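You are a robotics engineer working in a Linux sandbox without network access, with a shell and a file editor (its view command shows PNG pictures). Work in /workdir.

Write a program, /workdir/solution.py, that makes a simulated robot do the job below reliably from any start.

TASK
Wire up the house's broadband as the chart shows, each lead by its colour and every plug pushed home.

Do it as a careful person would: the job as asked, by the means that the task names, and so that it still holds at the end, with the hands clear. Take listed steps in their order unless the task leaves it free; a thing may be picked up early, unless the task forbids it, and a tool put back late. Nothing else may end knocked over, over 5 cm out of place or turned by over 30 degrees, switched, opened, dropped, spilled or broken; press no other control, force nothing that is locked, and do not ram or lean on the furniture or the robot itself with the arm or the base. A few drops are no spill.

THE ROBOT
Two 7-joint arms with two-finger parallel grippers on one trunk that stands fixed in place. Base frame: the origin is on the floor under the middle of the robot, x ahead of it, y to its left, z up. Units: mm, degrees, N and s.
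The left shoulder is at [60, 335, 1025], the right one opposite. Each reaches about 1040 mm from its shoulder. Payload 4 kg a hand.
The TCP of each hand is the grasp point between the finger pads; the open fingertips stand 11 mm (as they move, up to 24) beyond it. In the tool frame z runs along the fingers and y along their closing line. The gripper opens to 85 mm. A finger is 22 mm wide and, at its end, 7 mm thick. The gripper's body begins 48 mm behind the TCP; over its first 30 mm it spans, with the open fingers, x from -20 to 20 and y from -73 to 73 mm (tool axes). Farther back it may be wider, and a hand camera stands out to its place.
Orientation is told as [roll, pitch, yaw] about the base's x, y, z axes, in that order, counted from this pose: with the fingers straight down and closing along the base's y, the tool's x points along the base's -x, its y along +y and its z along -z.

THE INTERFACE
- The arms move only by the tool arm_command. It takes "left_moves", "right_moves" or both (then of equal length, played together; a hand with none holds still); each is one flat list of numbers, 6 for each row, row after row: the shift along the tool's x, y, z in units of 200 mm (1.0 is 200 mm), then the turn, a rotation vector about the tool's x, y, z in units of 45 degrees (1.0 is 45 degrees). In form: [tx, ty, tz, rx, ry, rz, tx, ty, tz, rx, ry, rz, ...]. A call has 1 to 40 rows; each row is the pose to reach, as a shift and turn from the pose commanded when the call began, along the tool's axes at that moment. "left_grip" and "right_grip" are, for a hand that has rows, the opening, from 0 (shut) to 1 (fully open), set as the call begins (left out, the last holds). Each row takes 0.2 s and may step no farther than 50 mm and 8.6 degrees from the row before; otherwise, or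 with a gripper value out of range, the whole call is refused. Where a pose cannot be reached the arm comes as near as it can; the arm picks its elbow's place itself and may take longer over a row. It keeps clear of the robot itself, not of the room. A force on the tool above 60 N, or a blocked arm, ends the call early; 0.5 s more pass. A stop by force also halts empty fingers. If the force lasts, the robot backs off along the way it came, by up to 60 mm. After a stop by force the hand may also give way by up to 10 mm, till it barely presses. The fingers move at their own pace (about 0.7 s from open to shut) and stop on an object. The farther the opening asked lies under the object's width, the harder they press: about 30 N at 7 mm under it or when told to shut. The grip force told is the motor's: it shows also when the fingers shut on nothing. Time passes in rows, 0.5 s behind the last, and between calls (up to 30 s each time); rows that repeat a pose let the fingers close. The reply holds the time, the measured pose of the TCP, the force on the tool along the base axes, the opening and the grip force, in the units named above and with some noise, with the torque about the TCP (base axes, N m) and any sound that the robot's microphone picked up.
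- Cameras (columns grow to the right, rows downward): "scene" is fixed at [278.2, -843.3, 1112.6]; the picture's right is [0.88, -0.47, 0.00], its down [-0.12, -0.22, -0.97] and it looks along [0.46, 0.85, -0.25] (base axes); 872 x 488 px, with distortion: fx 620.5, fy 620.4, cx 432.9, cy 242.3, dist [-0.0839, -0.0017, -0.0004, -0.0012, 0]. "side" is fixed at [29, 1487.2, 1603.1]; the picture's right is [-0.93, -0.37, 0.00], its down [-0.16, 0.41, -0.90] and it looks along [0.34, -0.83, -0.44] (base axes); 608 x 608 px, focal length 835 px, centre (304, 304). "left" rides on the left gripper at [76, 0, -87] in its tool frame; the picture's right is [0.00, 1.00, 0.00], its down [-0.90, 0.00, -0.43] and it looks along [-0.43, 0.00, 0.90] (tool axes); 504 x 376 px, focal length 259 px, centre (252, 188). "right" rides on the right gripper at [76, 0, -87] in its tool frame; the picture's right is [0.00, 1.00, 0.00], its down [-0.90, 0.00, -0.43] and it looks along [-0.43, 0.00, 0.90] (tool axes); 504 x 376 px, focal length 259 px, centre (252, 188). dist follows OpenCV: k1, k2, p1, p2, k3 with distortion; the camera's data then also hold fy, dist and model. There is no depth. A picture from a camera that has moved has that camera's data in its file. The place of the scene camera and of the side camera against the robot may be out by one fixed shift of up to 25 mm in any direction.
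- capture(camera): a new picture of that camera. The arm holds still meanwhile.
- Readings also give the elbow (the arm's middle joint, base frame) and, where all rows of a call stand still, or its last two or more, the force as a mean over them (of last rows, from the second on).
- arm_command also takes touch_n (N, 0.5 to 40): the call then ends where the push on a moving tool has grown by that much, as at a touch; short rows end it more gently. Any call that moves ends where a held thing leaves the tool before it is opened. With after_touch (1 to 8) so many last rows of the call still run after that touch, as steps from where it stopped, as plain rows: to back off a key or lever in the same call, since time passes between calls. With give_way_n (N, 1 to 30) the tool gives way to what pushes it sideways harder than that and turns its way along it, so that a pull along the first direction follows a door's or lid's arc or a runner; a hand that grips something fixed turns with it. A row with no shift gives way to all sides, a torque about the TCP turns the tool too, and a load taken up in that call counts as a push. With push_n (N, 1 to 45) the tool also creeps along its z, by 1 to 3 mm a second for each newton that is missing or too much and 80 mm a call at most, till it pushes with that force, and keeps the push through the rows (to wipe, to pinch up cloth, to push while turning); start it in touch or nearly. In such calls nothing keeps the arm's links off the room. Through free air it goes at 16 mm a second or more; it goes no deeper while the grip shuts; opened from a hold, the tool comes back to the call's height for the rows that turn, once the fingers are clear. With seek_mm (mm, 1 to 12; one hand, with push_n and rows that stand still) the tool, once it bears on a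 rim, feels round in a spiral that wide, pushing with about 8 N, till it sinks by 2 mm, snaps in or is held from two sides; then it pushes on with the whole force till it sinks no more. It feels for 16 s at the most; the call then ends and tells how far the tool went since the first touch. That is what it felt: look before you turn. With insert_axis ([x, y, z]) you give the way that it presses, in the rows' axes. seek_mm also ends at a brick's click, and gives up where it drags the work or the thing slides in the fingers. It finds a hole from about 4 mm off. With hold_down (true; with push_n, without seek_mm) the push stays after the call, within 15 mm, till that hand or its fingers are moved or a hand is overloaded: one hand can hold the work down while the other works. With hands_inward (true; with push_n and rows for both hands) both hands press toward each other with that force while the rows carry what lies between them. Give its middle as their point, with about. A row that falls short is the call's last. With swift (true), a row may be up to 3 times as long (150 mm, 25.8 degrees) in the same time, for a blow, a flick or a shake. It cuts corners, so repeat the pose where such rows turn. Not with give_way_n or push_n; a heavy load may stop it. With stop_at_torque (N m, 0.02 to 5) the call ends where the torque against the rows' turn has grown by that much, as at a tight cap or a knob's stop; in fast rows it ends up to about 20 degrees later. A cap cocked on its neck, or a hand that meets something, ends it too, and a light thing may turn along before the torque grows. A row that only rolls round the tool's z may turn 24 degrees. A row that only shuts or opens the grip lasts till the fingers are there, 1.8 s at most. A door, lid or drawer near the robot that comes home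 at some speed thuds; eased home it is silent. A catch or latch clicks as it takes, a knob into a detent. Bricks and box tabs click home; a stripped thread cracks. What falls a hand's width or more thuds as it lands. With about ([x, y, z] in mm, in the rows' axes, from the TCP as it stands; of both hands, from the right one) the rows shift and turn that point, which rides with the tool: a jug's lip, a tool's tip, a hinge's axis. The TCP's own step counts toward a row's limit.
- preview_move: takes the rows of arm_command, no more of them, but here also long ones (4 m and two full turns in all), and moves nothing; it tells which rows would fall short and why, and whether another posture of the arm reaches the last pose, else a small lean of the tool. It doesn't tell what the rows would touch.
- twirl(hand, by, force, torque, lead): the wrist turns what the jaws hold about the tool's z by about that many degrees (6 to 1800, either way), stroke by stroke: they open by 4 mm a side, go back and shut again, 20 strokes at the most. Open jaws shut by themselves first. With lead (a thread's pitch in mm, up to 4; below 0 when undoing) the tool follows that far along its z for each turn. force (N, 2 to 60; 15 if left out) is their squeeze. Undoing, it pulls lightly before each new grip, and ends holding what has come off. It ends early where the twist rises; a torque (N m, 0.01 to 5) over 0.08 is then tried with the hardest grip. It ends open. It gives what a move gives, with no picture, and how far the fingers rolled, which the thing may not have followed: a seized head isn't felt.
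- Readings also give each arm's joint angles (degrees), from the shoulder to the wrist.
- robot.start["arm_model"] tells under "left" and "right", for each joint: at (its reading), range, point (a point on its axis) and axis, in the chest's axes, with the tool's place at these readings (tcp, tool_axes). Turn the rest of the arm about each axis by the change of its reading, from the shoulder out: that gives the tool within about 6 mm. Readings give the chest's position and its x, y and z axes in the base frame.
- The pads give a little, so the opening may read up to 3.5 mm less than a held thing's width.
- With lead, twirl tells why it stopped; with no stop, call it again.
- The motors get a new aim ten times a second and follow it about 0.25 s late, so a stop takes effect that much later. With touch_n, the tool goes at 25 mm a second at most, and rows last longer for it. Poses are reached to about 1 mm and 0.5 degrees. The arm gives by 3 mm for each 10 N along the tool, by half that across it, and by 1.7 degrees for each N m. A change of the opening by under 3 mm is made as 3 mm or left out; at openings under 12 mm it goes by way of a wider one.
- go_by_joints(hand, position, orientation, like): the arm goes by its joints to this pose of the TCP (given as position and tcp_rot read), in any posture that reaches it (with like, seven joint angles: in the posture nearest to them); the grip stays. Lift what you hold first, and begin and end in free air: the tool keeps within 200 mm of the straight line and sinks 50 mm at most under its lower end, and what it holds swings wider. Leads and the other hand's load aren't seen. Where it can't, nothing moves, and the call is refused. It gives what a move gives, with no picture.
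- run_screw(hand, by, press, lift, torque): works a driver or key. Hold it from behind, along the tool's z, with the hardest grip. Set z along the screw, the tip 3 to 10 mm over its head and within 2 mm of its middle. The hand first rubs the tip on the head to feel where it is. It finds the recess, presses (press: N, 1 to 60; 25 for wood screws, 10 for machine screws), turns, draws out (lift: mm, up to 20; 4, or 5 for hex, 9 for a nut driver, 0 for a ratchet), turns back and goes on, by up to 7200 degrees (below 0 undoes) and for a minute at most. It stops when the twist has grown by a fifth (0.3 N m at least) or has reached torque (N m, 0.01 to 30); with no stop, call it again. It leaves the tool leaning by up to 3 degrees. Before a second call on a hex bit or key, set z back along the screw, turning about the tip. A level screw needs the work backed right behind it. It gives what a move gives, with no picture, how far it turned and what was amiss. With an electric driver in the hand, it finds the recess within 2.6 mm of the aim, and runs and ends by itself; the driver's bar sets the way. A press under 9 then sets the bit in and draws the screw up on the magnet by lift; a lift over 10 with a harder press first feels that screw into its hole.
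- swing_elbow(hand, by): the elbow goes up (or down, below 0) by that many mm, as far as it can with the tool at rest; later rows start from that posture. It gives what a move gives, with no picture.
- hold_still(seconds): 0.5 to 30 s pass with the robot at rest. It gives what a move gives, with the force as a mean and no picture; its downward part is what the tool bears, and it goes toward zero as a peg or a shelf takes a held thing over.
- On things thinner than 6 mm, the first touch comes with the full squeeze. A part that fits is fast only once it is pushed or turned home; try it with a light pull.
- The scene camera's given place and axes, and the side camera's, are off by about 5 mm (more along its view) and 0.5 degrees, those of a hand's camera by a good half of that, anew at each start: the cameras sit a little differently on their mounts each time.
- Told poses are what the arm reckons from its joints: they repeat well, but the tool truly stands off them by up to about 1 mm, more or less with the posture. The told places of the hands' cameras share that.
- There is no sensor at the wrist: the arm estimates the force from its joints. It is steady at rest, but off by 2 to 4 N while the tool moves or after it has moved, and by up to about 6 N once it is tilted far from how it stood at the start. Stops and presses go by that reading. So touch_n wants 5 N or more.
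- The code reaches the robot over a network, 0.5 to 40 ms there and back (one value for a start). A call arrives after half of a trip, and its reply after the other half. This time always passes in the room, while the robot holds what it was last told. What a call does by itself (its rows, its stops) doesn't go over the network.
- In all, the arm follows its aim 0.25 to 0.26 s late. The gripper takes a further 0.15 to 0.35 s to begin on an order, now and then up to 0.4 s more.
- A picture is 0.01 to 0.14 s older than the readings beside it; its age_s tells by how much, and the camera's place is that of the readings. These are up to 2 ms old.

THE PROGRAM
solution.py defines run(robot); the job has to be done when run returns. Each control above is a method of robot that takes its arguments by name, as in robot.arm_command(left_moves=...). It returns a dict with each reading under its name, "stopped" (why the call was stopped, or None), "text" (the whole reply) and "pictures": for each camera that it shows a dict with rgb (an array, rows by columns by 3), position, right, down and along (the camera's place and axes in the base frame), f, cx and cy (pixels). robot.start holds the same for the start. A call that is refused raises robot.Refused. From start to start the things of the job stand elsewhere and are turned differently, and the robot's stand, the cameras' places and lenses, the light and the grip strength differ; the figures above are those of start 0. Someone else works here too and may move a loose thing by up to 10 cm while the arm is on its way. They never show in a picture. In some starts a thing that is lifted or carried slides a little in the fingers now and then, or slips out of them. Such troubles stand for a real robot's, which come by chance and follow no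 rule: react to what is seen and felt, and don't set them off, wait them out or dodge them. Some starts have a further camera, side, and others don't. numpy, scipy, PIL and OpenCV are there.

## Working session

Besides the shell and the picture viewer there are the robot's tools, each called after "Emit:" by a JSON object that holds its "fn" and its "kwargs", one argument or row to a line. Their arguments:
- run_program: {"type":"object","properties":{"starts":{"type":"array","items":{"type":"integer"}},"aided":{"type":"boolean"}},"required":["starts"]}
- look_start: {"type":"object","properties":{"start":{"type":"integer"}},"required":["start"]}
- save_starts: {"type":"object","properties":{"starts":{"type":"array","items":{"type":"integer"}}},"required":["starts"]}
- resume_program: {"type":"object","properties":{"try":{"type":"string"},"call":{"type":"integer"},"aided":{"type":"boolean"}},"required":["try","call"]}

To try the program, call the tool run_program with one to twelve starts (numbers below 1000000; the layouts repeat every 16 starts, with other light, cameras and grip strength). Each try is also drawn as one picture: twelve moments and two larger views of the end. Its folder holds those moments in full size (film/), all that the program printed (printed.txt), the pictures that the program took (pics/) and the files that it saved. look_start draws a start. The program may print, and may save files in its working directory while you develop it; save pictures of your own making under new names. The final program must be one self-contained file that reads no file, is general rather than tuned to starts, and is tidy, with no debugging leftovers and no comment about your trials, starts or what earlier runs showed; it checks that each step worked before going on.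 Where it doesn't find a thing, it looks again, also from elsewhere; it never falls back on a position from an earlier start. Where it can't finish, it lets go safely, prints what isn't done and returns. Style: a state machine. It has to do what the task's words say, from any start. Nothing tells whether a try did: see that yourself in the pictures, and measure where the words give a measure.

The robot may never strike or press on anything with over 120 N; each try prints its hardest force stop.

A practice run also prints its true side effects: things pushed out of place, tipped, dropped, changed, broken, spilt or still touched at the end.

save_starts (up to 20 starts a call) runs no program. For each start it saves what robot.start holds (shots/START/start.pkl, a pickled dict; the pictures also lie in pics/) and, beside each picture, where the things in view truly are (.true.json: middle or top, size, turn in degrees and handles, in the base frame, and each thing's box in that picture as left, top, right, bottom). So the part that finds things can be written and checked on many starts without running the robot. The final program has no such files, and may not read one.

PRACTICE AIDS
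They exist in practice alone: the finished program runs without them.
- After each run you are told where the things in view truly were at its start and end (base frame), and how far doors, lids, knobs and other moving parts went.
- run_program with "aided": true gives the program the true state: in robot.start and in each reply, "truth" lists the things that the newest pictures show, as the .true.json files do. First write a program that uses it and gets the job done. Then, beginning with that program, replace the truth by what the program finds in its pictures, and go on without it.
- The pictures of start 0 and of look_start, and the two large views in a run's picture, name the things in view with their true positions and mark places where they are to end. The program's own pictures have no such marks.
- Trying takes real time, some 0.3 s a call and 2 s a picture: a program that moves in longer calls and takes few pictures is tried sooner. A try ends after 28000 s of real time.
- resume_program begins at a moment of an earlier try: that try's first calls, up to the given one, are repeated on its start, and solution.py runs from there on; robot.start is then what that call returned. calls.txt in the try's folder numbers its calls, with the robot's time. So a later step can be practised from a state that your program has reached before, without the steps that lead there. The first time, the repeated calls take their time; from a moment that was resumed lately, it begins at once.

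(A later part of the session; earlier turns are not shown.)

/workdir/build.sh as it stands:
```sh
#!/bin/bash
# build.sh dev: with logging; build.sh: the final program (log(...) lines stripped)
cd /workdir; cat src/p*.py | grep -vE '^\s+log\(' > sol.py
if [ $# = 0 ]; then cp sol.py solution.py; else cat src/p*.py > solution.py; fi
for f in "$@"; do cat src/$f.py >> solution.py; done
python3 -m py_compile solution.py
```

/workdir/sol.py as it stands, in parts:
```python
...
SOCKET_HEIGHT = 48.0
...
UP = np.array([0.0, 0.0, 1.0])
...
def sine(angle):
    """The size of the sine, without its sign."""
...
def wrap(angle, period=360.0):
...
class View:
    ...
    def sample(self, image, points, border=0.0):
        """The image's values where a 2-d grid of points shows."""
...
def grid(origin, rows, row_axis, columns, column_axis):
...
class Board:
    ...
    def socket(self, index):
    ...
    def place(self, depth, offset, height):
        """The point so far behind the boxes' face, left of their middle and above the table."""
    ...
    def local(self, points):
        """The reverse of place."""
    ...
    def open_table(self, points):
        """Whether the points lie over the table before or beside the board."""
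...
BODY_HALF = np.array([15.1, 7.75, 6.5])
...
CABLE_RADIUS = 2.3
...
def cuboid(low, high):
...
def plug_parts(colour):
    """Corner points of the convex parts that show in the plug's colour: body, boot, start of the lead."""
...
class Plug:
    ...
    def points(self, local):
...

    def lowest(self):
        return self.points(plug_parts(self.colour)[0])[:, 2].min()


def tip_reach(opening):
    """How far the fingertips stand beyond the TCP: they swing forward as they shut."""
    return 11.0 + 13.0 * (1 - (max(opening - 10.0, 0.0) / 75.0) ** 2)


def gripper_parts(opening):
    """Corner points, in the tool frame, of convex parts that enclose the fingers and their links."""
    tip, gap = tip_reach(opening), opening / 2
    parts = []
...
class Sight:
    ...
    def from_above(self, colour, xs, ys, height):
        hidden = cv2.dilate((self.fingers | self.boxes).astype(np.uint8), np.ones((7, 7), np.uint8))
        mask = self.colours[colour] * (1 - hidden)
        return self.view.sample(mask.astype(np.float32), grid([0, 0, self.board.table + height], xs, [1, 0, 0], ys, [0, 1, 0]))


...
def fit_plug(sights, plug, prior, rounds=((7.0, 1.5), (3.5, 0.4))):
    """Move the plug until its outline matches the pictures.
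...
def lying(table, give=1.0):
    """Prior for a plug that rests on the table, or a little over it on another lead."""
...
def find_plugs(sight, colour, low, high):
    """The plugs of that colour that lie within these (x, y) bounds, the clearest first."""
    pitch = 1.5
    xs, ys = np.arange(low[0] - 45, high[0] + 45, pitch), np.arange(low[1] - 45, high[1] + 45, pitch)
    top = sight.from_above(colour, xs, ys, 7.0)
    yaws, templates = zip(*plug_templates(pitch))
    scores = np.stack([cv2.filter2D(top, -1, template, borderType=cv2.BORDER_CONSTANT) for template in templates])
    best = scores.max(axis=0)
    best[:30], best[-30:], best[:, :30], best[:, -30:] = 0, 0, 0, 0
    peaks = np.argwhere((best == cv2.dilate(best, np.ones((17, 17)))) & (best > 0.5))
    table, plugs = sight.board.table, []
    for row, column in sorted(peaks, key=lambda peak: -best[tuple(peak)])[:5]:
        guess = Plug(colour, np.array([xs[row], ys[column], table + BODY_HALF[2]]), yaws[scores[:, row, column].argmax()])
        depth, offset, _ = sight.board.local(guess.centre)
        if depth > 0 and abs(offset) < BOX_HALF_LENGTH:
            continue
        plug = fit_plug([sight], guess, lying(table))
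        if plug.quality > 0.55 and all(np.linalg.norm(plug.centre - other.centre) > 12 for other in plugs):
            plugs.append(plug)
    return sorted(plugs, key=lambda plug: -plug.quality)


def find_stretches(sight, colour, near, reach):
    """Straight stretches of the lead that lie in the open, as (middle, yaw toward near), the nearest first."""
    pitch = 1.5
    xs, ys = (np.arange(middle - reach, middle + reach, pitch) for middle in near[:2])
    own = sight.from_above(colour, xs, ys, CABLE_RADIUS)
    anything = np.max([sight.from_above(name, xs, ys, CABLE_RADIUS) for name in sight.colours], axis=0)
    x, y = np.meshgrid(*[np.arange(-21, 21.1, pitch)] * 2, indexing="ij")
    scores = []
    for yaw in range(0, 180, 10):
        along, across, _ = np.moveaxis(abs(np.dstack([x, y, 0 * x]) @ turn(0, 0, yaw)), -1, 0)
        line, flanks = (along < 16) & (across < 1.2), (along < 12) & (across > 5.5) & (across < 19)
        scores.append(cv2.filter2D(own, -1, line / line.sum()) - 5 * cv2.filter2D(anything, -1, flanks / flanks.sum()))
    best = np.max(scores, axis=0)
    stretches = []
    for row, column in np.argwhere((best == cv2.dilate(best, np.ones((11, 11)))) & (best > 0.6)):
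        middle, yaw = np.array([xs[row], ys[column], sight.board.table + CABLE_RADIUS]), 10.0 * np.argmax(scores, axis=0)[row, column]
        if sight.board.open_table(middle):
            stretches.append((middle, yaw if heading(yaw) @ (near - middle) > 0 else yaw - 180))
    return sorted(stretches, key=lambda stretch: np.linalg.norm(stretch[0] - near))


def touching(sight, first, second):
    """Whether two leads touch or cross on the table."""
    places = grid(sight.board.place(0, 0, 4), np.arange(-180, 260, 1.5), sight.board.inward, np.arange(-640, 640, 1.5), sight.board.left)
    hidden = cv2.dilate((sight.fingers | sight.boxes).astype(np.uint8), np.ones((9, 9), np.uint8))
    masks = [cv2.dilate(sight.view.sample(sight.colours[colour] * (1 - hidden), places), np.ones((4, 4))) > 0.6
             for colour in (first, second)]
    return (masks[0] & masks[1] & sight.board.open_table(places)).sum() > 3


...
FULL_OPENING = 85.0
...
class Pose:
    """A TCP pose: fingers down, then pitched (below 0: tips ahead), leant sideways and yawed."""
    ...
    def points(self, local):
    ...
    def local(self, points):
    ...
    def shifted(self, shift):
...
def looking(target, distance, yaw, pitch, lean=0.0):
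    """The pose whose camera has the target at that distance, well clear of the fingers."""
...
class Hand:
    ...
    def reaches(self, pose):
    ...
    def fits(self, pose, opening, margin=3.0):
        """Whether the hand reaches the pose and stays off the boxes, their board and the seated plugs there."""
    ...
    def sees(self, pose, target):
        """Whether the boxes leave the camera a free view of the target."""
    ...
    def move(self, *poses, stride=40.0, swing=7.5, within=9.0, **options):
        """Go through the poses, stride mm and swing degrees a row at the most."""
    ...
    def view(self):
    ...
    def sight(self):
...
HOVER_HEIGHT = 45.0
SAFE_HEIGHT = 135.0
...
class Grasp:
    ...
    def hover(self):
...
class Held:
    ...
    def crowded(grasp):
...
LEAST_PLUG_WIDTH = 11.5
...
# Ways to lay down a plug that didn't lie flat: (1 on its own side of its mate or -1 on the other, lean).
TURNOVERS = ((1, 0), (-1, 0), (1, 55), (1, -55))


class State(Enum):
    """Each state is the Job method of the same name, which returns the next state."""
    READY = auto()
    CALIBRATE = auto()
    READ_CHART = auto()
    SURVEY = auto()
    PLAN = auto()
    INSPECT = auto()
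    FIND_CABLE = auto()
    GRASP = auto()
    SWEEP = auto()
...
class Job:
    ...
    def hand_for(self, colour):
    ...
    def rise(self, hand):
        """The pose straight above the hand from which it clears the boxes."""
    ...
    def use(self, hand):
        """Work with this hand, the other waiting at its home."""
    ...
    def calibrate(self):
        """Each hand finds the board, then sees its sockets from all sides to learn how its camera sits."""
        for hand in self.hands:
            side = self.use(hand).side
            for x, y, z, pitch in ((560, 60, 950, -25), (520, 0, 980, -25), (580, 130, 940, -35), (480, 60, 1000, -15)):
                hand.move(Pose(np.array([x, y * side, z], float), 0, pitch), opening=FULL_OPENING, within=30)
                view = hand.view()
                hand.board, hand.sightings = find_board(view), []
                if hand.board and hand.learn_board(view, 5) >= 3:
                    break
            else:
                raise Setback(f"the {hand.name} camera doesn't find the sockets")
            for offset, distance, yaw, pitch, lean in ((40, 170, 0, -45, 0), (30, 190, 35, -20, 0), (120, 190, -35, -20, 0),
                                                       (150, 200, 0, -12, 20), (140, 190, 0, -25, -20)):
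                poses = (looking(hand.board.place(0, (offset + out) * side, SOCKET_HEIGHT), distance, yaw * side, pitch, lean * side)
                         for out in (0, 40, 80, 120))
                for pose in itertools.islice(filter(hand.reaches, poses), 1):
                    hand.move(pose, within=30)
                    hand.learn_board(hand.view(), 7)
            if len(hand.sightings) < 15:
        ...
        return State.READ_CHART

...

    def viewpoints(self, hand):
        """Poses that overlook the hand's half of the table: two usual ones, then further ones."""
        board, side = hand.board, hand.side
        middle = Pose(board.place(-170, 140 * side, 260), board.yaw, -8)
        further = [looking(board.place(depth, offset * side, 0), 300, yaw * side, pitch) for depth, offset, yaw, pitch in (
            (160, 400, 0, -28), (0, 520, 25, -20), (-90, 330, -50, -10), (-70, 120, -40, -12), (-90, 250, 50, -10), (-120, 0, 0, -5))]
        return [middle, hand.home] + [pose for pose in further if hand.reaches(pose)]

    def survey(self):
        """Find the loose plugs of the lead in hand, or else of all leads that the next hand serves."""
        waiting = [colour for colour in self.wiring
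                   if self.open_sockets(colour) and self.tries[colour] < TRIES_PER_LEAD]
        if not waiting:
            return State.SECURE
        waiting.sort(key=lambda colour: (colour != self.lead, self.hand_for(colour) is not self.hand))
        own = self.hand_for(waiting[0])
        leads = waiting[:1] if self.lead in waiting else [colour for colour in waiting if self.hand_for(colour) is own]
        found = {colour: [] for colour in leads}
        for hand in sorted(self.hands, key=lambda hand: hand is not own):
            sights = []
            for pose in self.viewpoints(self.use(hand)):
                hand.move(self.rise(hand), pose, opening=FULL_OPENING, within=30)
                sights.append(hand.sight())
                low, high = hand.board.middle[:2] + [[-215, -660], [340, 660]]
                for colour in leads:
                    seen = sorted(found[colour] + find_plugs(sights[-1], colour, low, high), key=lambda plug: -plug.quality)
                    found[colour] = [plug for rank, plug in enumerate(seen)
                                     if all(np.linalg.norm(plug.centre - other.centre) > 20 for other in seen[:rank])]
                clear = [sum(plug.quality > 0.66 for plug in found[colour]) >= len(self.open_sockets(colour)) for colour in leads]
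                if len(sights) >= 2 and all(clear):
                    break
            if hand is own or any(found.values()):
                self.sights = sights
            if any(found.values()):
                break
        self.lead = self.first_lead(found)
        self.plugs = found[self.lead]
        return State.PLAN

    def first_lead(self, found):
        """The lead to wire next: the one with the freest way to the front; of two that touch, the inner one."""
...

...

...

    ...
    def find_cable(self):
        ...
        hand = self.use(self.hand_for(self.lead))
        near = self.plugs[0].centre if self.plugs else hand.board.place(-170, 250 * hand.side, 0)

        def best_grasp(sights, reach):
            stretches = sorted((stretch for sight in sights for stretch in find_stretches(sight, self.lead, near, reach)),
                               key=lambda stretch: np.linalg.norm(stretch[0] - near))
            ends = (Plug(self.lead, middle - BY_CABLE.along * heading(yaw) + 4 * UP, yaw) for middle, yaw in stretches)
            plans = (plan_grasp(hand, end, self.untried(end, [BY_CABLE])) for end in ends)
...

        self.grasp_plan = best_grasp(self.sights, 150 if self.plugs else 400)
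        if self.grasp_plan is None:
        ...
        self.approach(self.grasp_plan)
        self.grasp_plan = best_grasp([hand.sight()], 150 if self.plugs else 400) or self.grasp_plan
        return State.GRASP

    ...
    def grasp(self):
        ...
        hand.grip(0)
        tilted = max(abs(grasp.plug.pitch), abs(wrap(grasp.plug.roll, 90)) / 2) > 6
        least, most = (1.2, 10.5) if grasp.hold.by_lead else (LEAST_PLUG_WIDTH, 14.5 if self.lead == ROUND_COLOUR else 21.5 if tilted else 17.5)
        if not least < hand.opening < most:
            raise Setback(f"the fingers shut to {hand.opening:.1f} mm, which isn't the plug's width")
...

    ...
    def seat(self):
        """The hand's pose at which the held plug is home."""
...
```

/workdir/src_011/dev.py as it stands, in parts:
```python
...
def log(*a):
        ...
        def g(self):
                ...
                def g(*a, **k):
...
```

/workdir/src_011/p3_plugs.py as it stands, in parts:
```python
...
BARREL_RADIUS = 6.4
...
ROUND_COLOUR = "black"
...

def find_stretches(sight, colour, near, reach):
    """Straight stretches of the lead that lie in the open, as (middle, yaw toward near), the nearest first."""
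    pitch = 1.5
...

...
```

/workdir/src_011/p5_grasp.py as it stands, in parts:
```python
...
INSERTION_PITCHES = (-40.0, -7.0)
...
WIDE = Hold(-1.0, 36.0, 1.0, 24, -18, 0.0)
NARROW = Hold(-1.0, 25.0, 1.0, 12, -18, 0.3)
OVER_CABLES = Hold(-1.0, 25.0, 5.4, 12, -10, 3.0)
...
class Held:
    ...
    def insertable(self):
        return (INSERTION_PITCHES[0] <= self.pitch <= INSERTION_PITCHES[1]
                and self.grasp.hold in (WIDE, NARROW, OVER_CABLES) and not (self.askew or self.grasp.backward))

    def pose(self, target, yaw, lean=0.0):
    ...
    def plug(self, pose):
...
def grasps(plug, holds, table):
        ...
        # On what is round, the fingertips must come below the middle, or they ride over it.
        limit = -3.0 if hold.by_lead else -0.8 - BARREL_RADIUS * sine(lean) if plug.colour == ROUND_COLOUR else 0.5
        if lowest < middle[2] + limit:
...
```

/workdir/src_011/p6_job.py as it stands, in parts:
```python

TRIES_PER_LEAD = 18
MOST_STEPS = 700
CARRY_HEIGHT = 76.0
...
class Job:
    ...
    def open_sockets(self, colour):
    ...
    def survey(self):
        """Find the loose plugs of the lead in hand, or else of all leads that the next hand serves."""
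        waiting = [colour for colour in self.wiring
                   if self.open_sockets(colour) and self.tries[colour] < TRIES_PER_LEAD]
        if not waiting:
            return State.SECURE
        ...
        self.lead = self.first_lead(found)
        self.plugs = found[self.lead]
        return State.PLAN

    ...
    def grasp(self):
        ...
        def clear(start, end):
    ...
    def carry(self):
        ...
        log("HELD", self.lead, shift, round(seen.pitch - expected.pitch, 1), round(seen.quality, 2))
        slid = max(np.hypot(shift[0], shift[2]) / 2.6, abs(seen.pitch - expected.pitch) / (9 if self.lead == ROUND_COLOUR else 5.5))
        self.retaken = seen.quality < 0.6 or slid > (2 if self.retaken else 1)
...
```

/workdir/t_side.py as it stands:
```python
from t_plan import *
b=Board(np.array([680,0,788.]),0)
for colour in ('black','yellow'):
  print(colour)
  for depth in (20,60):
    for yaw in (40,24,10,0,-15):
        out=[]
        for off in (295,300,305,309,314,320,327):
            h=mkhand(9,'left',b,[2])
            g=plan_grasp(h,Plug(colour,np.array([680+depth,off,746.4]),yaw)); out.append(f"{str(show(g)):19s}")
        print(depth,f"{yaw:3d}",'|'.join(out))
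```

View /workdir/view/a.png

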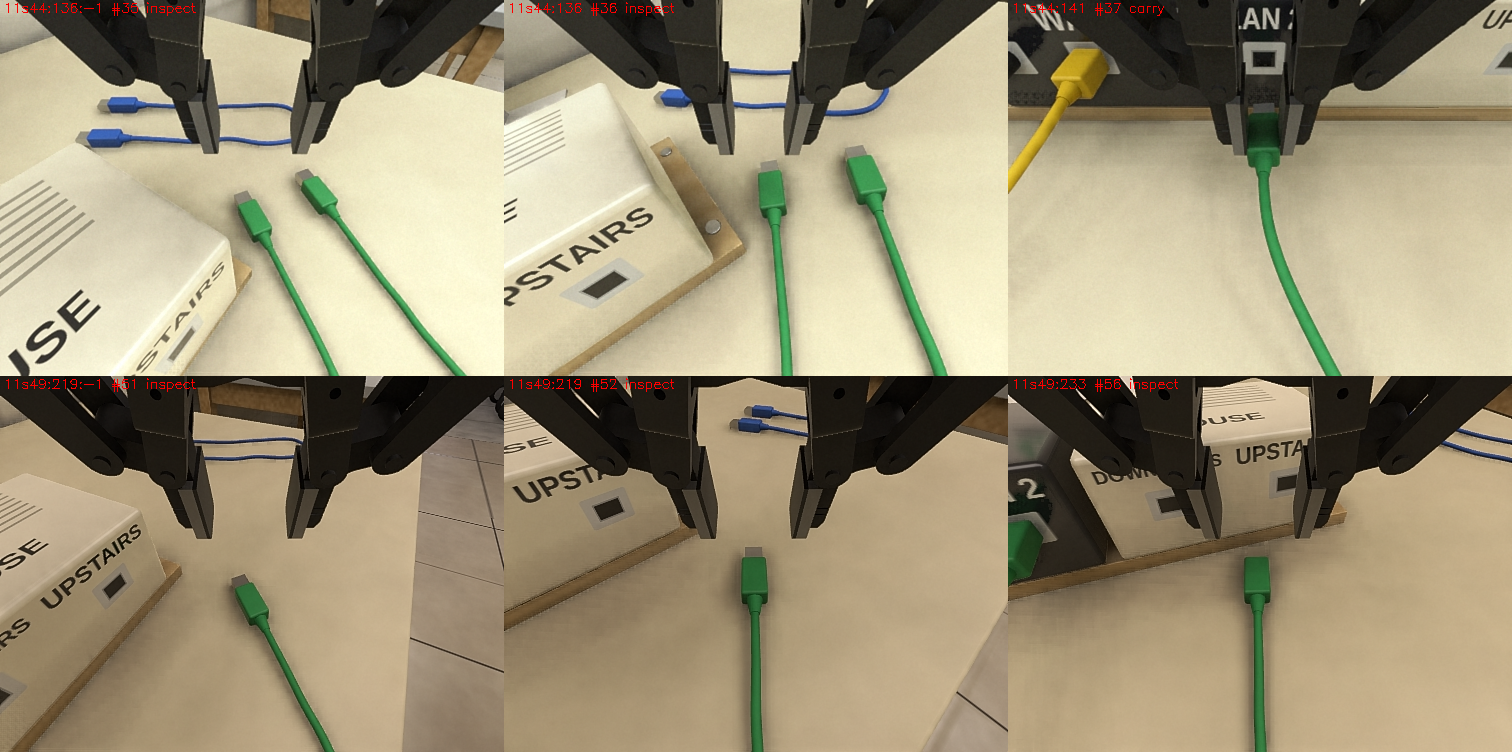

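```bash
cd /workdir && cat > t_w.py <<'EOF'
import re,glob,sys
from collections import Counter
C=Counter()
for run in sorted(sum((glob.glob(f'runs/{r}_*') for r in sys.argv[1:]),[])):
    L=open(f'{run}/log.txt').read().split('\n'); g=None
    for k,l in enumerate(L):
        if l.startswith('STATE grasp'): g=re.sub(r' +',' ',l); w=None; n=0
        m=re.search(r' w([\d.]+) j',l)
        if m: lw=float(m[1])
        if l.startswith('STATE carry'): w=lw
        if l.startswith('INS'): n+=1
        if g and w and l.startswith(('HOME','SETBACK')):
            col=g.split()[4]; lean=re.search(r' l(-?[\d.]+)',g); lean=float(lean[1]) if lean else 0
            if lean or (col!='black' and abs(w-16)>0.15) or (col=='black' and abs(w-12.85)>0.2): print(run[5:],g[g.index(')')+2:][:75],'w',w,'steps',n,l[:40])
            C[col=='black',w]+=1; g=None
print(sorted(C.items()))
EOF
python3 t_w.py 010 011
```

```text
010_start35 black s2 [741.4 318.3 746. ] y-9 p-0 r-0 hold0 hp-18 sw0 l-6 t70 w 12.8 steps 2 HOME black short -0.6 [9.1 0.2 1.8]
010_start38 yellow s3 [706.2 270.9 748.1] y4 p-4 r7 hold0 hp-23 sw0 l-6 t186 w 15.9 steps 1 HOME yellow short -0.0 [10.1  0.9 -1.8]
010_start39 yellow s3 [885.2 331.5 748.9] y31 p1 r3 hold0 hp-23 sw-24 l0 t179 w 15.8 steps 2 HOME yellow short 3.5 [8.1 0.7 0.8]
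010_start39 yellow s0 [618.5 202.4 747.7] y42 p3 r6 hold1 hp-10 sw0 l0 t214 w 15.8 steps 1 HOME yellow short 0.2 [ 8.3  0.4 -1.1]
010_start39 green s5 [ 682.2 -344.1 747.3] y3 p3 r-4 hold0 hp-14 sw0 l0 t245 w 15.8 steps 1 HOME green short -0.3 [16.  -0.5 -0.7]
010_start39 green s6 [ 613.6 -276.5 745.4] y-40 p0 r0 hold0 hp-18 sw0 l0 t280 w 15.8 steps 1 HOME green short -0.4 [ 7.2  0.7 -0.3]
010_start39 blue s4 [ 839.7 -306.6 745.4] y28 p-0 r-0 hold1 hp-18 sw0 l0 t309 w 15.8 steps 1 HOME blue short 0.4 [ 4.8 -0.5  0. ]
010_start39 blue s7 [ 630.4 -265.9 745.4] y-56 p-0 r-0 hold0 hp-18 sw0 l0 t340 w 15.8 steps 1 HOME blue short -2.4 [ 5.  -0.4  0. ]
010_start41 yellow s3 [570.8 167.4 758.5] y12 p-3 r-3 hold2 hp-14 sw0 l0 t180 w 15.2 steps 0 SETBACK the plug has slid in the fingers
010_start41 yellow s3 [641. 241.3 748. ] y28 p0 r-22 hold1 hp-18 sw0 l-24 t207 w 16.5 steps 1 HOME yellow short -2.3 [ 8.1  1.8 -0.1]
010_start42 black s2 [790.8 359.7 745.4] y11 p-0 r-0 hold0 hp-18 sw-12 l-12 t128 w 12.8 steps 1 HOME black short -0.6 [6.3 2.  1. ]
010_start47 black s2 [739.1 312.3 744.8] y-11 p0 r-0 hold0 hp-18 sw0 l-6 t70 w 12.7 steps 1 HOME black short -0.6 [ 3.3 -0.6 -0.4]
011_start39 yellow s3 [885.4 329.4 744.5] y31 p0 r-0 hold0 hp-23 sw-24 l0 t132 w 15.8 steps 3 HOME yellow short 3.6 [11.4 -0.5 -0.3]
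011_start39 yellow s0 [629.5 258.3 744.5] y58 p-0 r0 hold0 hp-18 sw0 l0 t166 w 15.8 steps 5 HOME yellow short -3.1 [10.   0.4 -0.9]
011_start39 green s5 [ 684.1 -343.5 745.4] y5 p0 r-0 hold0 hp-18 sw0 l0 t199 w 15.8 steps 5 HOME green short -0.3 [13.6 -0.7 -0.8]
011_start39 green s6 [ 609.5 -279. 745.4] y-43 p-0 r0 hold0 hp-18 sw0 l0 t231 w 15.8 steps 0 SETBACK the plug has slid in the fingers
011_start39 green s6 [ 636.2 -211.1 747.2] y-24 p3 r-6 hold0 hp-14 sw0 l0 t258 w 15.8 steps 6 HOME green short -0.3 [14.  -0.1 -1. ]
011_start39 blue s4 [ 841.7 -305. 745.4] y29 p-0 r-0 hold1 hp-28 sw0 l0 t287 w 15.8 steps 5 HOME blue short -2.3 [11.4 -0.5 -1. ]
011_start39 blue s7 [ 618.1 -215.9 745.4] y-40 p-0 r0 hold0 hp-18 sw0 l0 t320 w 15.8 steps 4 HOME blue short -0.8 [ 9.9 -0.4  0.4]
011_start44 yellow s3 [772.1 422. 744.9] y-1 p0 r-0 hold0 hp-18 sw0 l0 t128 w 15.8 steps 6 HOME yellow short -1.0 [14.9  1.5 -0.3]
011_start44 yellow s0 [578.8 191.1 744.9] y49 p0 r0 hold0 hp-18 sw0 l0 t162 w 15.8 steps 6 HOME yellow short -1.3 [14.9  0.7 -0.2]
011_start44 green s5 [ 702.4 -363.7 745.8] y-30 p0 r0 hold1 hp-14 sw0 l12 t195 w 16.5 steps 18 SETBACK the plug doesn't enter its socke
011_start44 green s5 [ 631.7 -278.3 745.8] y-6 p0 r0 hold0 hp-18 sw0 l0 t260 w 15.8 steps 5 HOME green short -0.9 [12.5 -0.2  0.2]
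011_start44 green s6 [ 622.3 -323.9 745.8] y-39 p0 r-0 hold0 hp-18 sw0 l0 t288 w 15.8 steps 5 HOME green short -1.7 [12.1 -0.8  0.6]
011_start44 blue s4 [ 877.9 -359.9 745.8] y35 p-0 r-0 hold0 hp-28 sw0 l0 t318 w 15.8 steps 5 HOME blue short -1.2 [12.6 -0.8  0. ]
011_start44 blue s7 [ 592.5 -274.7 745.8] y-37 p-0 r-0 hold0 hp-18 sw0 l0 t352 w 15.8 steps 6 HOME blue short -2.2 [14.2 -0.6  0.1]
011_start45 black s2 [743.5 369.9 745.5] y9 p0 r-0 hold1 hp-14 sw0 l-6 t74 w 12.9 steps 5 HOME black short -1.2 [14.5 -0.8  0.2]
011_start45 green s6 [ 631.4 -175.7 747.5] y-25 p5 r-4 hold0 hp-14 sw0 l0 t277 w 16.3 steps 6 HOME green short -1.0 [14.6 -0.4  0.2]
011_start54 yellow s3 [894.9 260.6 745.5] y34 p0 r-0 hold0 hp-23 sw-24 l-6 t177 w 16.1 steps 5 HOME yellow short 0.5 [14.9  0.9  0.4]
011_start58 black s2 [790.7 360.3 745.3] y11 p-0 r0 hold0 hp-28 sw-24 l-6 t160 w 12.9 steps 11 SETBACK the plug doesn't snap home
011_start58 green s6 [ 633.4 -227.6 746. ] y-41 p-0 r0 hold1 hp-10 sw0 l6 t416 w 15.9 steps 6 HOME green short -1.4 [14.8 -0.1  0.9]
[((False, 15.2), 1), ((False, 15.8), 19), ((False, 15.9), 26), ((False, 16.0), 69), ((False, 16.1), 36), ((False, 16.3), 1), ((False, 16.5), 2), ((True, 12.7), 5), ((True, 12.8), 18), ((True, 12.9), 28), ((True, 13.0), 5)]
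```

```bash
cd /workdir
python3 - <<'EOF'
import re
p='src/p5_grasp.py'; s=open(p).read()
s=s.replace("""limit = -3.0 if hold.by_lead else -0.8 - BARREL_RADIUS * sine(lean) if plug.colour == ROUND_COLOUR else 0.5""","""limit = -3.0 if hold.by_lead else -1.0 if plug.colour == ROUND_COLOUR else 0.5""")
s=s.replace("""        return (INSERTION_PITCHES[0] <= self.pitch <= INSERTION_PITCHES[1]
                and self.grasp.hold in (WIDE, NARROW, OVER_CABLES) and not (self.askew or self.grasp.backward))""",
"""        \"\"\"Whether the plug is held flat by its sides, in a way that lets the hand bring it to a socket.\"\"\"
        return (INSERTION_PITCHES[0] <= self.pitch <= INSERTION_PITCHES[1] and self.width < 16.4
                and self.grasp.hold in (WIDE, NARROW, OVER_CABLES) and not (self.askew or self.grasp.backward))""")
open(p,'w').write(s)
p='src/p6_job.py'; s=open(p).read()
s=s.replace("""TRIES_PER_LEAD = 18
""","""# A lead that takes more tries than a round has waits till the others have had theirs.
ROUNDS = 3
TRIES_PER_ROUND = 9
""")
s=s.replace("""        waiting = [colour for colour in self.wiring
                   if self.open_sockets(colour) and self.tries[colour] < TRIES_PER_LEAD]
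""","""        rounds = {colour: self.tries[colour] // TRIES_PER_ROUND for colour in self.wiring if self.open_sockets(colour)}
        waiting = [colour for colour in rounds if rounds[colour] == min(rounds.values()) < ROUNDS]
""")
s=s.replace("""        self.plugs = found[self.lead]
""","""        self.plugs = credible(found[self.lead], len(self.open_sockets(self.lead)))
""")
s=s.replace("np.hypot(shift[0], shift[2]) / 2.6","np.hypot(shift[0], shift[2]) / 2.3")
open(p,'w').write(s)
p='src/p3_plugs.py'; s=open(p).read()
s=s.replace("""def find_stretches(""",'''def credible(plugs, count):
    """The clearest plugs, as many as there should be, and those that are nearly as clear."""
    return plugs[:count] + [plug for plug in plugs[count:] if plug.quality > 0.85 * plugs[count - 1].quality]


def find_stretches(''')
open(p,'w').write(s)
EOF
./build.sh dev; python3 t_side.py | head -11; for r in runs/01[01]_*; do grep -E "^STATE inspect" $r/log.txt | awk '{print $5}' | sort | uniq -c | awk '{printf "%s ", $1}'; echo -n "| "; done
```

```text
black
20  40 h5 p-28 sw0 l0     |h1 p19 sw12 l-12   |h0 p3 sw24 l0      |h1 p-10 sw12 l-12  |h1 p-14 sw0 l-12   |h1 p-10 sw0 l-6    |h0 p-10 sw12 l0    
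20  24 h5 p-10 sw0 l0     |h5 p-10 sw0 l0     |h1 p3 sw-12 l-12   |h1 p-18 sw-12 l-12 |h1 p-14 sw0 l-12   |h1 p-18 sw-12 l-6  |h1 p-18 sw0 l-6    
20  10 h4 p-10 sw-12 l0   |h4 p-10 sw-12 l0   |h1 p-14 sw0 l-12   |h1 p-18 sw0 l-12   |h0 p-18 sw-12 l-6  |h1 p-18 sw0 l-6    |h1 p-23 sw0 l0     
20   0 h4 p-10 sw0 l0     |h4 p-10 sw0 l0     |h1 p-18 sw0 l-12   |h1 p-23 sw-12 l0   |h1 p-18 sw-12 l0   |h0 p-28 sw0 l0     |h0 p-18 sw0 l0     
20 -15 h4 p-10 sw0 l0     |h1 p-23 sw-12 l-12 |h1 p-28 sw0 l0     |h1 p-23 sw0 l0     |h0 p-18 sw0 l0     |h0 p-18 sw0 l0     |h0 p-18 sw0 l0     
60  40 None               |h1 p19 sw12 l-12   |h0 p3 sw24 l0      |h1 p-10 sw12 l-12  |h1 p-14 sw0 l-12   |h1 p-10 sw0 l-6    |h0 p-10 sw12 l0    
60  24 None               |None               |h1 p3 sw-12 l-12   |h1 p-14 sw-12 l-12 |h1 p-14 sw0 l-12   |h1 p-18 sw0 l-12   |h1 p-18 sw0 l-6    
60  10 None               |None               |h1 p-18 sw-12 l-12 |h1 p-14 sw0 l-12   |h1 p-18 sw0 l-12   |h1 p-10 sw0 l-6    |h0 p-18 sw-12 l0   
60   0 None               |h5 p-39 sw-24 l-6  |h1 p-14 sw0 l-12   |h1 p-18 sw-12 l-6  |h1 p-10 sw0 l-6    |h1 p-18 sw-12 l0   |h1 p-18 sw0 l0     
60 -15 h5 p-10 sw0 l0     |h1 p-23 sw-12 l-12 |h1 p-28 sw0 l-6    |h1 p-18 sw0 l-6    |h0 p-18 sw-12 l0   |h1 p-18 sw0 l0     |h0 p-18 sw0 l0     
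2 2 2 3 | 3 2 2 3 | 2 2 2 2 | 2 7 2 2 | 3 2 2 2 | 2 2 3 4 | 3 2 2 2 | 4 2 3 3 | 4 2 2 3 | 2 2 5 2 | 2 2 2 2 | 2 2 3 2 | 2 2 2 2 | 2 2 2 3 | 2 2 3 2 | 2 2 2 2 | 2 2 3 2 | 2 2 3 2 | 2 2 2 2 | 2 2 2 3 | 3 2 3 3 | 3 2 2 2 | 4 2 2 2 | 4 2 3 3 | 
```

```bash
cd /workdir && awk 'length>120{print FILENAME":"FNR": "$0}' src/p*.py; python3 -m pyflakes sol.py 2>&1 | head; sed -n 160,172p src/p6_job.py
```

```text
src/p3_plugs.py:70:         inner_link = np.vstack([cuboid([-20, gap + 2, tip - 50], [20, gap + 13, tip - 38]), cuboid([-20, 5, -92], [20, 30, -70])])
src/p3_plugs.py:120:         return self.view.sample(mask.astype(np.float32), grid([0, 0, self.board.table + height], xs, [1, 0, 0], ys, [0, 1, 0]))
src/p3_plugs.py:218:         guess = Plug(colour, np.array([xs[row], ys[column], table + BODY_HALF[2]]), yaws[scores[:, row, column].argmax()])
src/p3_plugs.py:248:         middle, yaw = np.array([xs[row], ys[column], sight.board.table + CABLE_RADIUS]), 10.0 * np.argmax(scores, axis=0)[row, column]
src/p3_plugs.py:256:     places = grid(sight.board.place(0, 0, 4), np.arange(-180, 260, 1.5), sight.board.inward, np.arange(-640, 640, 1.5), sight.board.left)
src/p3_plugs.py:269:     plane = grid(sight.board.place(260, 0, 0), np.arange(110, 330, 2.0), UP, np.arange(400, -400, -1.0), sight.board.left)
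src/p5_grasp.py:104:     cables = (np.max(list(sight.colours.values()), axis=0) * ~(sight.fingers | sight.boxes | plug_itself)).astype(np.float32)
src/p5_grasp.py:126:         if (all(hand.fits(grasp.pose.shifted(lift * UP), grasp.hold.opening) for lift in (0, 20, HOVER_HEIGHT, SAFE_HEIGHT))
src/p6_job.py:125:             for offset, distance, yaw, pitch, lean in ((40, 170, 0, -45, 0), (30, 190, 35, -20, 0), (120, 190, -35, -20, 0),
src/p6_job.py:127:                 poses = (looking(hand.board.place(0, (offset + out) * side, SOCKET_HEIGHT), distance, yaw * side, pitch, lean * side)
src/p6_job.py:152:         further = [looking(board.place(depth, offset * side, 0), 300, yaw * side, pitch) for depth, offset, yaw, pitch in (
src/p6_job.py:153:             (160, 400, 0, -28), (0, 520, 25, -20), (-90, 330, -50, -10), (-70, 120, -40, -12), (-90, 250, 50, -10), (-120, 0, 0, -5))]
src/p6_job.py:173:                     seen = sorted(found[colour] + find_plugs(sights[-1], colour, low, high), key=lambda plug: -plug.quality)
src/p6_job.py:176:                 clear = [sum(plug.quality > 0.66 for plug in found[colour]) >= len(self.open_sockets(colour)) for colour in leads]
src/p6_job.py:207:         """Choose a plug and its socket. The inner plug goes first, to the far socket, so that the lead doesn't cross itself."""
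src/p6_job.py:214:         for plug, hand in itertools.product(plugs + self.plugs[len(sockets):], sorted(self.hands, key=lambda hand: hand.side != side)):
src/p6_job.py:229:         start = next((pose for pose in aside if hand.fits(pose, WIDE.opening, 12) and hand.sees(pose, self.plug.centre)),
src/p6_job.py:242:         if plug.lowest() < table + 1.2 and abs(plug.pitch) < 2.5 and (self.lead == ROUND_COLOUR or abs(wrap(plug.roll, 180)) < 12):
src/p6_job.py:256:             stretches = sorted((stretch for sight in sights for stretch in find_stretches(sight, self.lead, near, reach)),
src/p6_job.py:275:         direct = all(hand.fits(pose, WIDE.opening) for pose in steps) and np.linalg.norm(here.position - grasp.hover.position) < 150
src/p6_job.py:292:         least, most = (1.2, 10.5) if grasp.hold.by_lead else (LEAST_PLUG_WIDTH, 14.5 if self.lead == ROUND_COLOUR else 21.5 if tilted else 17.5)
src/p6_job.py:298:         return State.CARRY if self.held.insertable and hand.reaches(self.seat()) and not self.only_move else State.SET_DOWN
src/p6_job.py:361:         slid = max(np.hypot(shift[0], shift[2]) / 2.3, abs(seen.pitch - expected.pitch) / (9 if self.lead == ROUND_COLOUR else 5.5))
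src/p6_job.py:444:         """Give the next plug a last firm push, as a pull on its lead may have eased it out. One that is gone is done again."""
python3.13: No module named pyflakes
        if not waiting:
            return State.SECURE
        waiting.sort(key=lambda colour: (colour != self.lead, self.hand_for(colour) is not self.hand))
        own = self.hand_for(waiting[0])
        leads = waiting[:1] if self.lead in waiting else [colour for colour in waiting if self.hand_for(colour) is own]
        found = {colour: [] for colour in leads}
        for hand in sorted(self.hands, key=lambda hand: hand is not own):
            sights = []
            for pose in self.viewpoints(self.use(hand)):
                hand.move(self.rise(hand), pose, opening=FULL_OPENING, within=30)
                sights.append(hand.sight())
                low, high = hand.board.middle[:2] + [[-215, -660], [340, 660]]
                for colour in leads:
```

```bash
cd /workdir && python3 - <<'EOF'
def edit(p, pairs):
    s=open(p).read()
    for a,b in pairs:
        assert s.count(a)==1,(p,a,s.count(a))
        s=s.replace(a,b)
    open(p,'w').write(s)
edit('src/p3_plugs.py',[
("""cuboid([-20, gap + 2, tip - 50], [20, gap + 13, tip - 38]), cuboid(""","""cuboid([-20, gap + 2, tip - 50], [20, gap + 13, tip - 38]),
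                                cuboid("""),
("""        mask = self.colours[colour] * (1 - hidden)
        return self.view.sample(mask.astype(np.float32), grid([0, 0, self.board.table + height], xs, [1, 0, 0], ys, [0, 1, 0]))
""","""        places = grid([0, 0, self.board.table + height], xs, [1, 0, 0], ys, [0, 1, 0])
        return self.view.sample((self.colours[colour] * (1 - hidden)).astype(np.float32), places)
"""),
("""        guess = Plug(colour, np.array([xs[row], ys[column], table + BODY_HALF[2]]), yaws[scores[:, row, column].argmax()])
        depth, offset, _ = sight.board.local(guess.centre)
""","""        centre = np.array([xs[row], ys[column], table + BODY_HALF[2]])
        depth, offset, _ = sight.board.local(centre)
"""),
("""        plug = fit_plug([sight], guess, lying(table))
""","""        plug = fit_plug([sight], Plug(colour, centre, yaws[scores[:, row, column].argmax()]), lying(table))
"""),
("""        middle, yaw = np.array([xs[row], ys[column], sight.board.table + CABLE_RADIUS]), 10.0 * np.argmax(scores, axis=0)[row, column]
""","""        middle = np.array([xs[row], ys[column], sight.board.table + CABLE_RADIUS])
        yaw = 10.0 * np.argmax([score[row, column] for score in scores])
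"""),
("""    places = grid(sight.board.place(0, 0, 4), np.arange(-180, 260, 1.5), sight.board.inward, np.arange(-640, 640, 1.5), sight.board.left)
""","""    board = sight.board
    places = grid(board.place(0, 0, 4), np.arange(-180, 260, 1.5), board.inward, np.arange(-640, 640, 1.5), board.left)
"""),
("masks[1] & sight.board.open_table(places)","masks[1] & board.open_table(places)"),
("""    plane = grid(sight.board.place(260, 0, 0), np.arange(110, 330, 2.0), UP, np.arange(400, -400, -1.0), sight.board.left)
""","""    board = sight.board
    plane = grid(board.place(260, 0, 0), np.arange(110, 330, 2.0), UP, np.arange(400, -400, -1.0), board.left)
"""),
("""    def lowest(self):
        return self.points(plug_parts(self.colour)[0])[:, 2].min()
""","""    def lowest(self):
        return self.points(plug_parts(self.colour)[0])[:, 2].min()

    def lies_flat(self, table):
        upright = self.colour == ROUND_COLOUR or abs(wrap(self.roll, 180)) < 12
        return upright and self.lowest() < table + 1.2 and abs(self.pitch) < 2.5

    def widest_grip(self):
        \"\"\"The most that the shut fingers can read on this plug as it lies.\"\"\"
        tilted = max(abs(self.pitch), abs(wrap(self.roll, 90)) / 2) > 6
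        return 14.5 if self.colour == ROUND_COLOUR else 21.5 if tilted else 17.5
"""),
])
edit('src/p5_grasp.py',[
("""    cables = (np.max(list(sight.colours.values()), axis=0) * ~(sight.fingers | sight.boxes | plug_itself)).astype(np.float32)
""","""    elsewhere = ~(sight.fingers | sight.boxes | plug_itself)
    cables = (np.max(list(sight.colours.values()), axis=0) * elsewhere).astype(np.float32)
"""),
("""        if (all(hand.fits(grasp.pose.shifted(lift * UP), grasp.hold.opening) for lift in (0, 20, HOVER_HEIGHT, SAFE_HEIGHT))
                and not any(crowded(grasp) for crowded in tests)):
""","""        way_down = (grasp.pose.shifted(lift * UP) for lift in (0, 20, HOVER_HEIGHT, SAFE_HEIGHT))
        if all(hand.fits(pose, grasp.hold.opening) for pose in way_down) and not any(test(grasp) for test in tests):
"""),
])
s=open('src/p6_job.py').read()
a=s.index("    def viewpoints("); b=s.index("    def first_lead(")
s=s[:a]+'''    def viewpoints(self, hand):
        """Poses that overlook the hand's half of the table: two usual ones, then further ones."""
        board, side = hand.board, hand.side
        middle = Pose(board.place(-170, 140 * side, 260), board.yaw, -8)
        further = [looking(board.place(depth, offset * side, 0), 300, yaw * side, pitch)
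                   for depth, offset, yaw, pitch in FURTHER_VIEWS]
        return [middle, hand.home] + [pose for pose in further if hand.reaches(pose)]

    def overlook(self, hand, leads):
        """Take sights from one viewpoint after another till the loose plugs of these leads have shown clearly."""
        sights, found = [], {colour: [] for colour in leads}
        low, high = hand.board.middle[:2] + [[-215, -660], [340, 660]]
        for pose in self.viewpoints(self.use(hand)):
            hand.move(self.rise(hand), pose, opening=FULL_OPENING, within=30)
            sights.append(hand.sight())
            for colour in leads:
                found[colour] = distinct(found[colour] + find_plugs(sights[-1], colour, low, high))
            clear = {colour: sum(plug.quality > 0.66 for plug in found[colour]) for colour in leads}
            if len(sights) >= 2 and all(clear[colour] >= len(self.open_sockets(colour)) for colour in leads):
                break
        return sights, found

    def survey(self):
        """Find the loose plugs of the lead in hand, or else of all leads that the next hand serves."""
        rounds = {colour: self.tries[colour] // TRIES_PER_ROUND for colour in self.wiring if self.open_sockets(colour)}
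        waiting = [colour for colour in rounds if rounds[colour] == min(rounds.values()) < ROUNDS]
        if not waiting:
            return State.SECURE
        waiting.sort(key=lambda colour: (colour != self.lead, self.hand_for(colour) is not self.hand))
        own = self.hand_for(waiting[0])
        leads = [self.lead] if self.lead in waiting else [colour for colour in waiting if self.hand_for(colour) is own]
        self.sights, found = self.overlook(own, leads)
        if not any(found.values()):
            sights, found = self.overlook(next(hand for hand in self.hands if hand is not own), leads)
            if any(found.values()):
                self.sights = sights
        self.lead = self.first_lead(found)
        self.plugs = credible(found[self.lead], len(self.open_sockets(self.lead)))
        return State.PLAN

'''+s[b:]
open('src/p6_job.py','w').write(s)
edit('src/p3_plugs.py',[('def credible(','''def distinct(plugs):
    """The clearest sighting of each plug, the clearest plug first."""
    ranked = sorted(plugs, key=lambda plug: -plug.quality)
    return [plug for rank, plug in enumerate(ranked)
            if all(np.linalg.norm(plug.centre - other.centre) > 20 for other in ranked[:rank])]


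def credible(''')])
edit('src/p6_job.py',[
("""TURNOVERS = ((1, 0), (-1, 0), (1, 55), (1, -55))
""","""TURNOVERS = ((1, 0), (-1, 0), (1, 55), (1, -55))
# The left hand's views; the right hand's are their mirror images.
# To find the board, as (x, y, z, pitch) of the hand:
BOARD_VIEWS = ((560, 60, 950, -25), (520, 0, 980, -25), (580, 130, 940, -35), (480, 60, 1000, -15))
# To calibrate on the sockets, as (offset looked at, distance, yaw, pitch, lean):
SOCKET_VIEWS = ((40, 170, 0, -45, 0), (30, 190, 35, -20, 0), (120, 190, -35, -20, 0),
                (150, 200, 0, -12, 20), (140, 190, 0, -25, -20))
# To read the chart, as (depth, offset, height, pitch) of the hand:
CHART_VIEWS = ((-90, 20, 215, -58), (-130, 90, 240, -55), (-60, -30, 200, -62))
# To look for a plug that the usual views don't show, as (depth and offset looked at, yaw, pitch):
FURTHER_VIEWS = ((160, 400, 0, -28), (0, 520, 25, -20), (-90, 330, -50, -10),
                 (-70, 120, -40, -12), (-90, 250, 50, -10), (-120, 0, 0, -5))
"""),
("in ((560, 60, 950, -25), (520, 0, 980, -25), (580, 130, 940, -35), (480, 60, 1000, -15)):","in BOARD_VIEWS:"),
("""in ((40, 170, 0, -45, 0), (30, 190, 35, -20, 0), (120, 190, -35, -20, 0),
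                                                       (150, 200, 0, -12, 20), (140, 190, 0, -25, -20)):
                poses = (looking(hand.board.place(0, (offset + out) * side, SOCKET_HEIGHT), distance, yaw * side, pitch, lean * side)
                         for out in (0, 40, 80, 120))
""","""in SOCKET_VIEWS:
                targets = [hand.board.place(0, (offset + out) * side, SOCKET_HEIGHT) for out in (0, 40, 80, 120)]
                poses = (looking(target, distance, yaw * side, pitch, lean * side) for target in targets)
"""),
("""itertools.product(
                self.hands[::-1], ((-90, 20, 215, -58), (-130, 90, 240, -55), (-60, -30, 200, -62))):""","itertools.product(self.hands[::-1], CHART_VIEWS):"),
('''        """Choose a plug and its socket. The inner plug goes first, to the far socket, so that the lead doesn't cross itself."""
''','''        """Choose a plug and its socket: the inner plug first, to the far socket, so the lead doesn't cross itself."""
'''),
("""        for plug, hand in itertools.product(plugs + self.plugs[len(sockets):], sorted(self.hands, key=lambda hand: hand.side != side)):
""","""        hands = sorted(self.hands, key=lambda hand: hand.side != side)
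        for plug, hand in itertools.product(plugs + self.plugs[len(sockets):], hands):
"""),
("""        start = next((pose for pose in aside if hand.fits(pose, WIDE.opening, 12) and hand.sees(pose, self.plug.centre)),
                     first.hover.shifted(70 * UP))
""","""        free = (pose for pose in aside if hand.fits(pose, WIDE.opening, 12) and hand.sees(pose, self.plug.centre))
        start = next(free, first.hover.shifted(70 * UP))
"""),
("""        if plug.lowest() < table + 1.2 and abs(plug.pitch) < 2.5 and (self.lead == ROUND_COLOUR or abs(wrap(plug.roll, 180)) < 12):
""","""        if plug.lies_flat(table):
"""),
("""        near = self.plugs[0].centre if self.plugs else hand.board.place(-170, 250 * hand.side, 0)

        def best_grasp(sights, reach):
            stretches = sorted((stretch for sight in sights for stretch in find_stretches(sight, self.lead, near, reach)),
                               key=lambda stretch: np.linalg.norm(stretch[0] - near))
""","""        near, reach = (self.plugs[0].centre, 150) if self.plugs else (hand.board.place(-170, 250 * hand.side, 0), 400)

        def best_grasp(sights):
            stretches = [stretch for sight in sights for stretch in find_stretches(sight, self.lead, near, reach)]
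            stretches.sort(key=lambda stretch: np.linalg.norm(stretch[0] - near))
"""),
("best_grasp(self.sights, 150 if self.plugs else 400)","best_grasp(self.sights)"),
("best_grasp([hand.sight()], 150 if self.plugs else 400)","best_grasp([hand.sight()])"),
("""        direct = all(hand.fits(pose, WIDE.opening) for pose in steps) and np.linalg.norm(here.position - grasp.hover.position) < 150
""","""        close = np.linalg.norm(here.position - grasp.hover.position) < 150
        direct = close and all(hand.fits(pose, WIDE.opening) for pose in steps)
"""),
("""        tilted = max(abs(grasp.plug.pitch), abs(wrap(grasp.plug.roll, 90)) / 2) > 6
        least, most = (1.2, 10.5) if grasp.hold.by_lead else (LEAST_PLUG_WIDTH, 14.5 if self.lead == ROUND_COLOUR else 21.5 if tilted else 17.5)
""","""        least, most = (1.2, 10.5) if grasp.hold.by_lead else (LEAST_PLUG_WIDTH, grasp.plug.widest_grip())
"""),
("""        return State.CARRY if self.held.insertable and hand.reaches(self.seat()) and not self.only_move else State.SET_DOWN
""","""        if self.held.insertable and hand.reaches(self.seat()) and not self.only_move:
            return State.CARRY
        return State.SET_DOWN
"""),
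("""        slid = max(np.hypot(shift[0], shift[2]) / 2.3, abs(seen.pitch - expected.pitch) / (9 if self.lead == ROUND_COLOUR else 5.5))
""","""        most_pitch = 9 if self.lead == ROUND_COLOUR else 5.5
        slid = max(np.hypot(shift[0], shift[2]) / 2.3, abs(seen.pitch - expected.pitch) / most_pitch)
"""),
('''        """Give the next plug a last firm push, as a pull on its lead may have eased it out. One that is gone is done again."""
''','''        """Give the next plug a last firm push, as a pull on its lead may have eased it out.

        One that is no longer there is looked for and plugged in again.
        """
'''),
])
edit('src/p3_plugs.py',[("""    return sorted(stretches, key=lambda stretch: np.linalg.norm(stretch[0] - near))
""","""    return stretches
"""),("as (middle, yaw toward near), the nearest first.","as (middle, yaw toward near).")])
EOF
./build.sh dev; awk 'length>120{print FILENAME":"FNR": "$0}' src/p*.py; wc -l sol.py
cat > t_names.py <<'EOF'
import ast,builtins,re
src=open('sol.py').read(); tree=ast.parse(src)
defs={n.name for n in ast.walk(tree) if isinstance(n,(ast.FunctionDef,ast.ClassDef))}
top={t.id for n in tree.body if isinstance(n,ast.Assign) for t in n.targets if isinstance(t,ast.Name)}
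print('unused',[d for d in defs|top if len(re.findall(r'\b'+d+r'\b',src))<2 and not re.search(r'State\.'+d.upper(),src)])
stored={n.id for n in ast.walk(tree) if isinstance(n,ast.Name) and isinstance(n.ctx,ast.Store)}|{a.arg for n in ast.walk(tree) if isinstance(n,ast.arguments) for a in n.args+[x for x in (n.vararg,n.kwarg) if x]}
imp={(a.asname or a.name) for n in ast.walk(tree) if isinstance(n,(ast.Import,ast.ImportFrom)) for a in n.names}
print('undefined',{n.id for n in ast.walk(tree) if isinstance(n,ast.Name)}-defs-stored-imp-set(dir(builtins)))
EOF
python3 t_names.py
```

```text
1387 sol.py
unused []
undefined {'setback', 'stride'}
```

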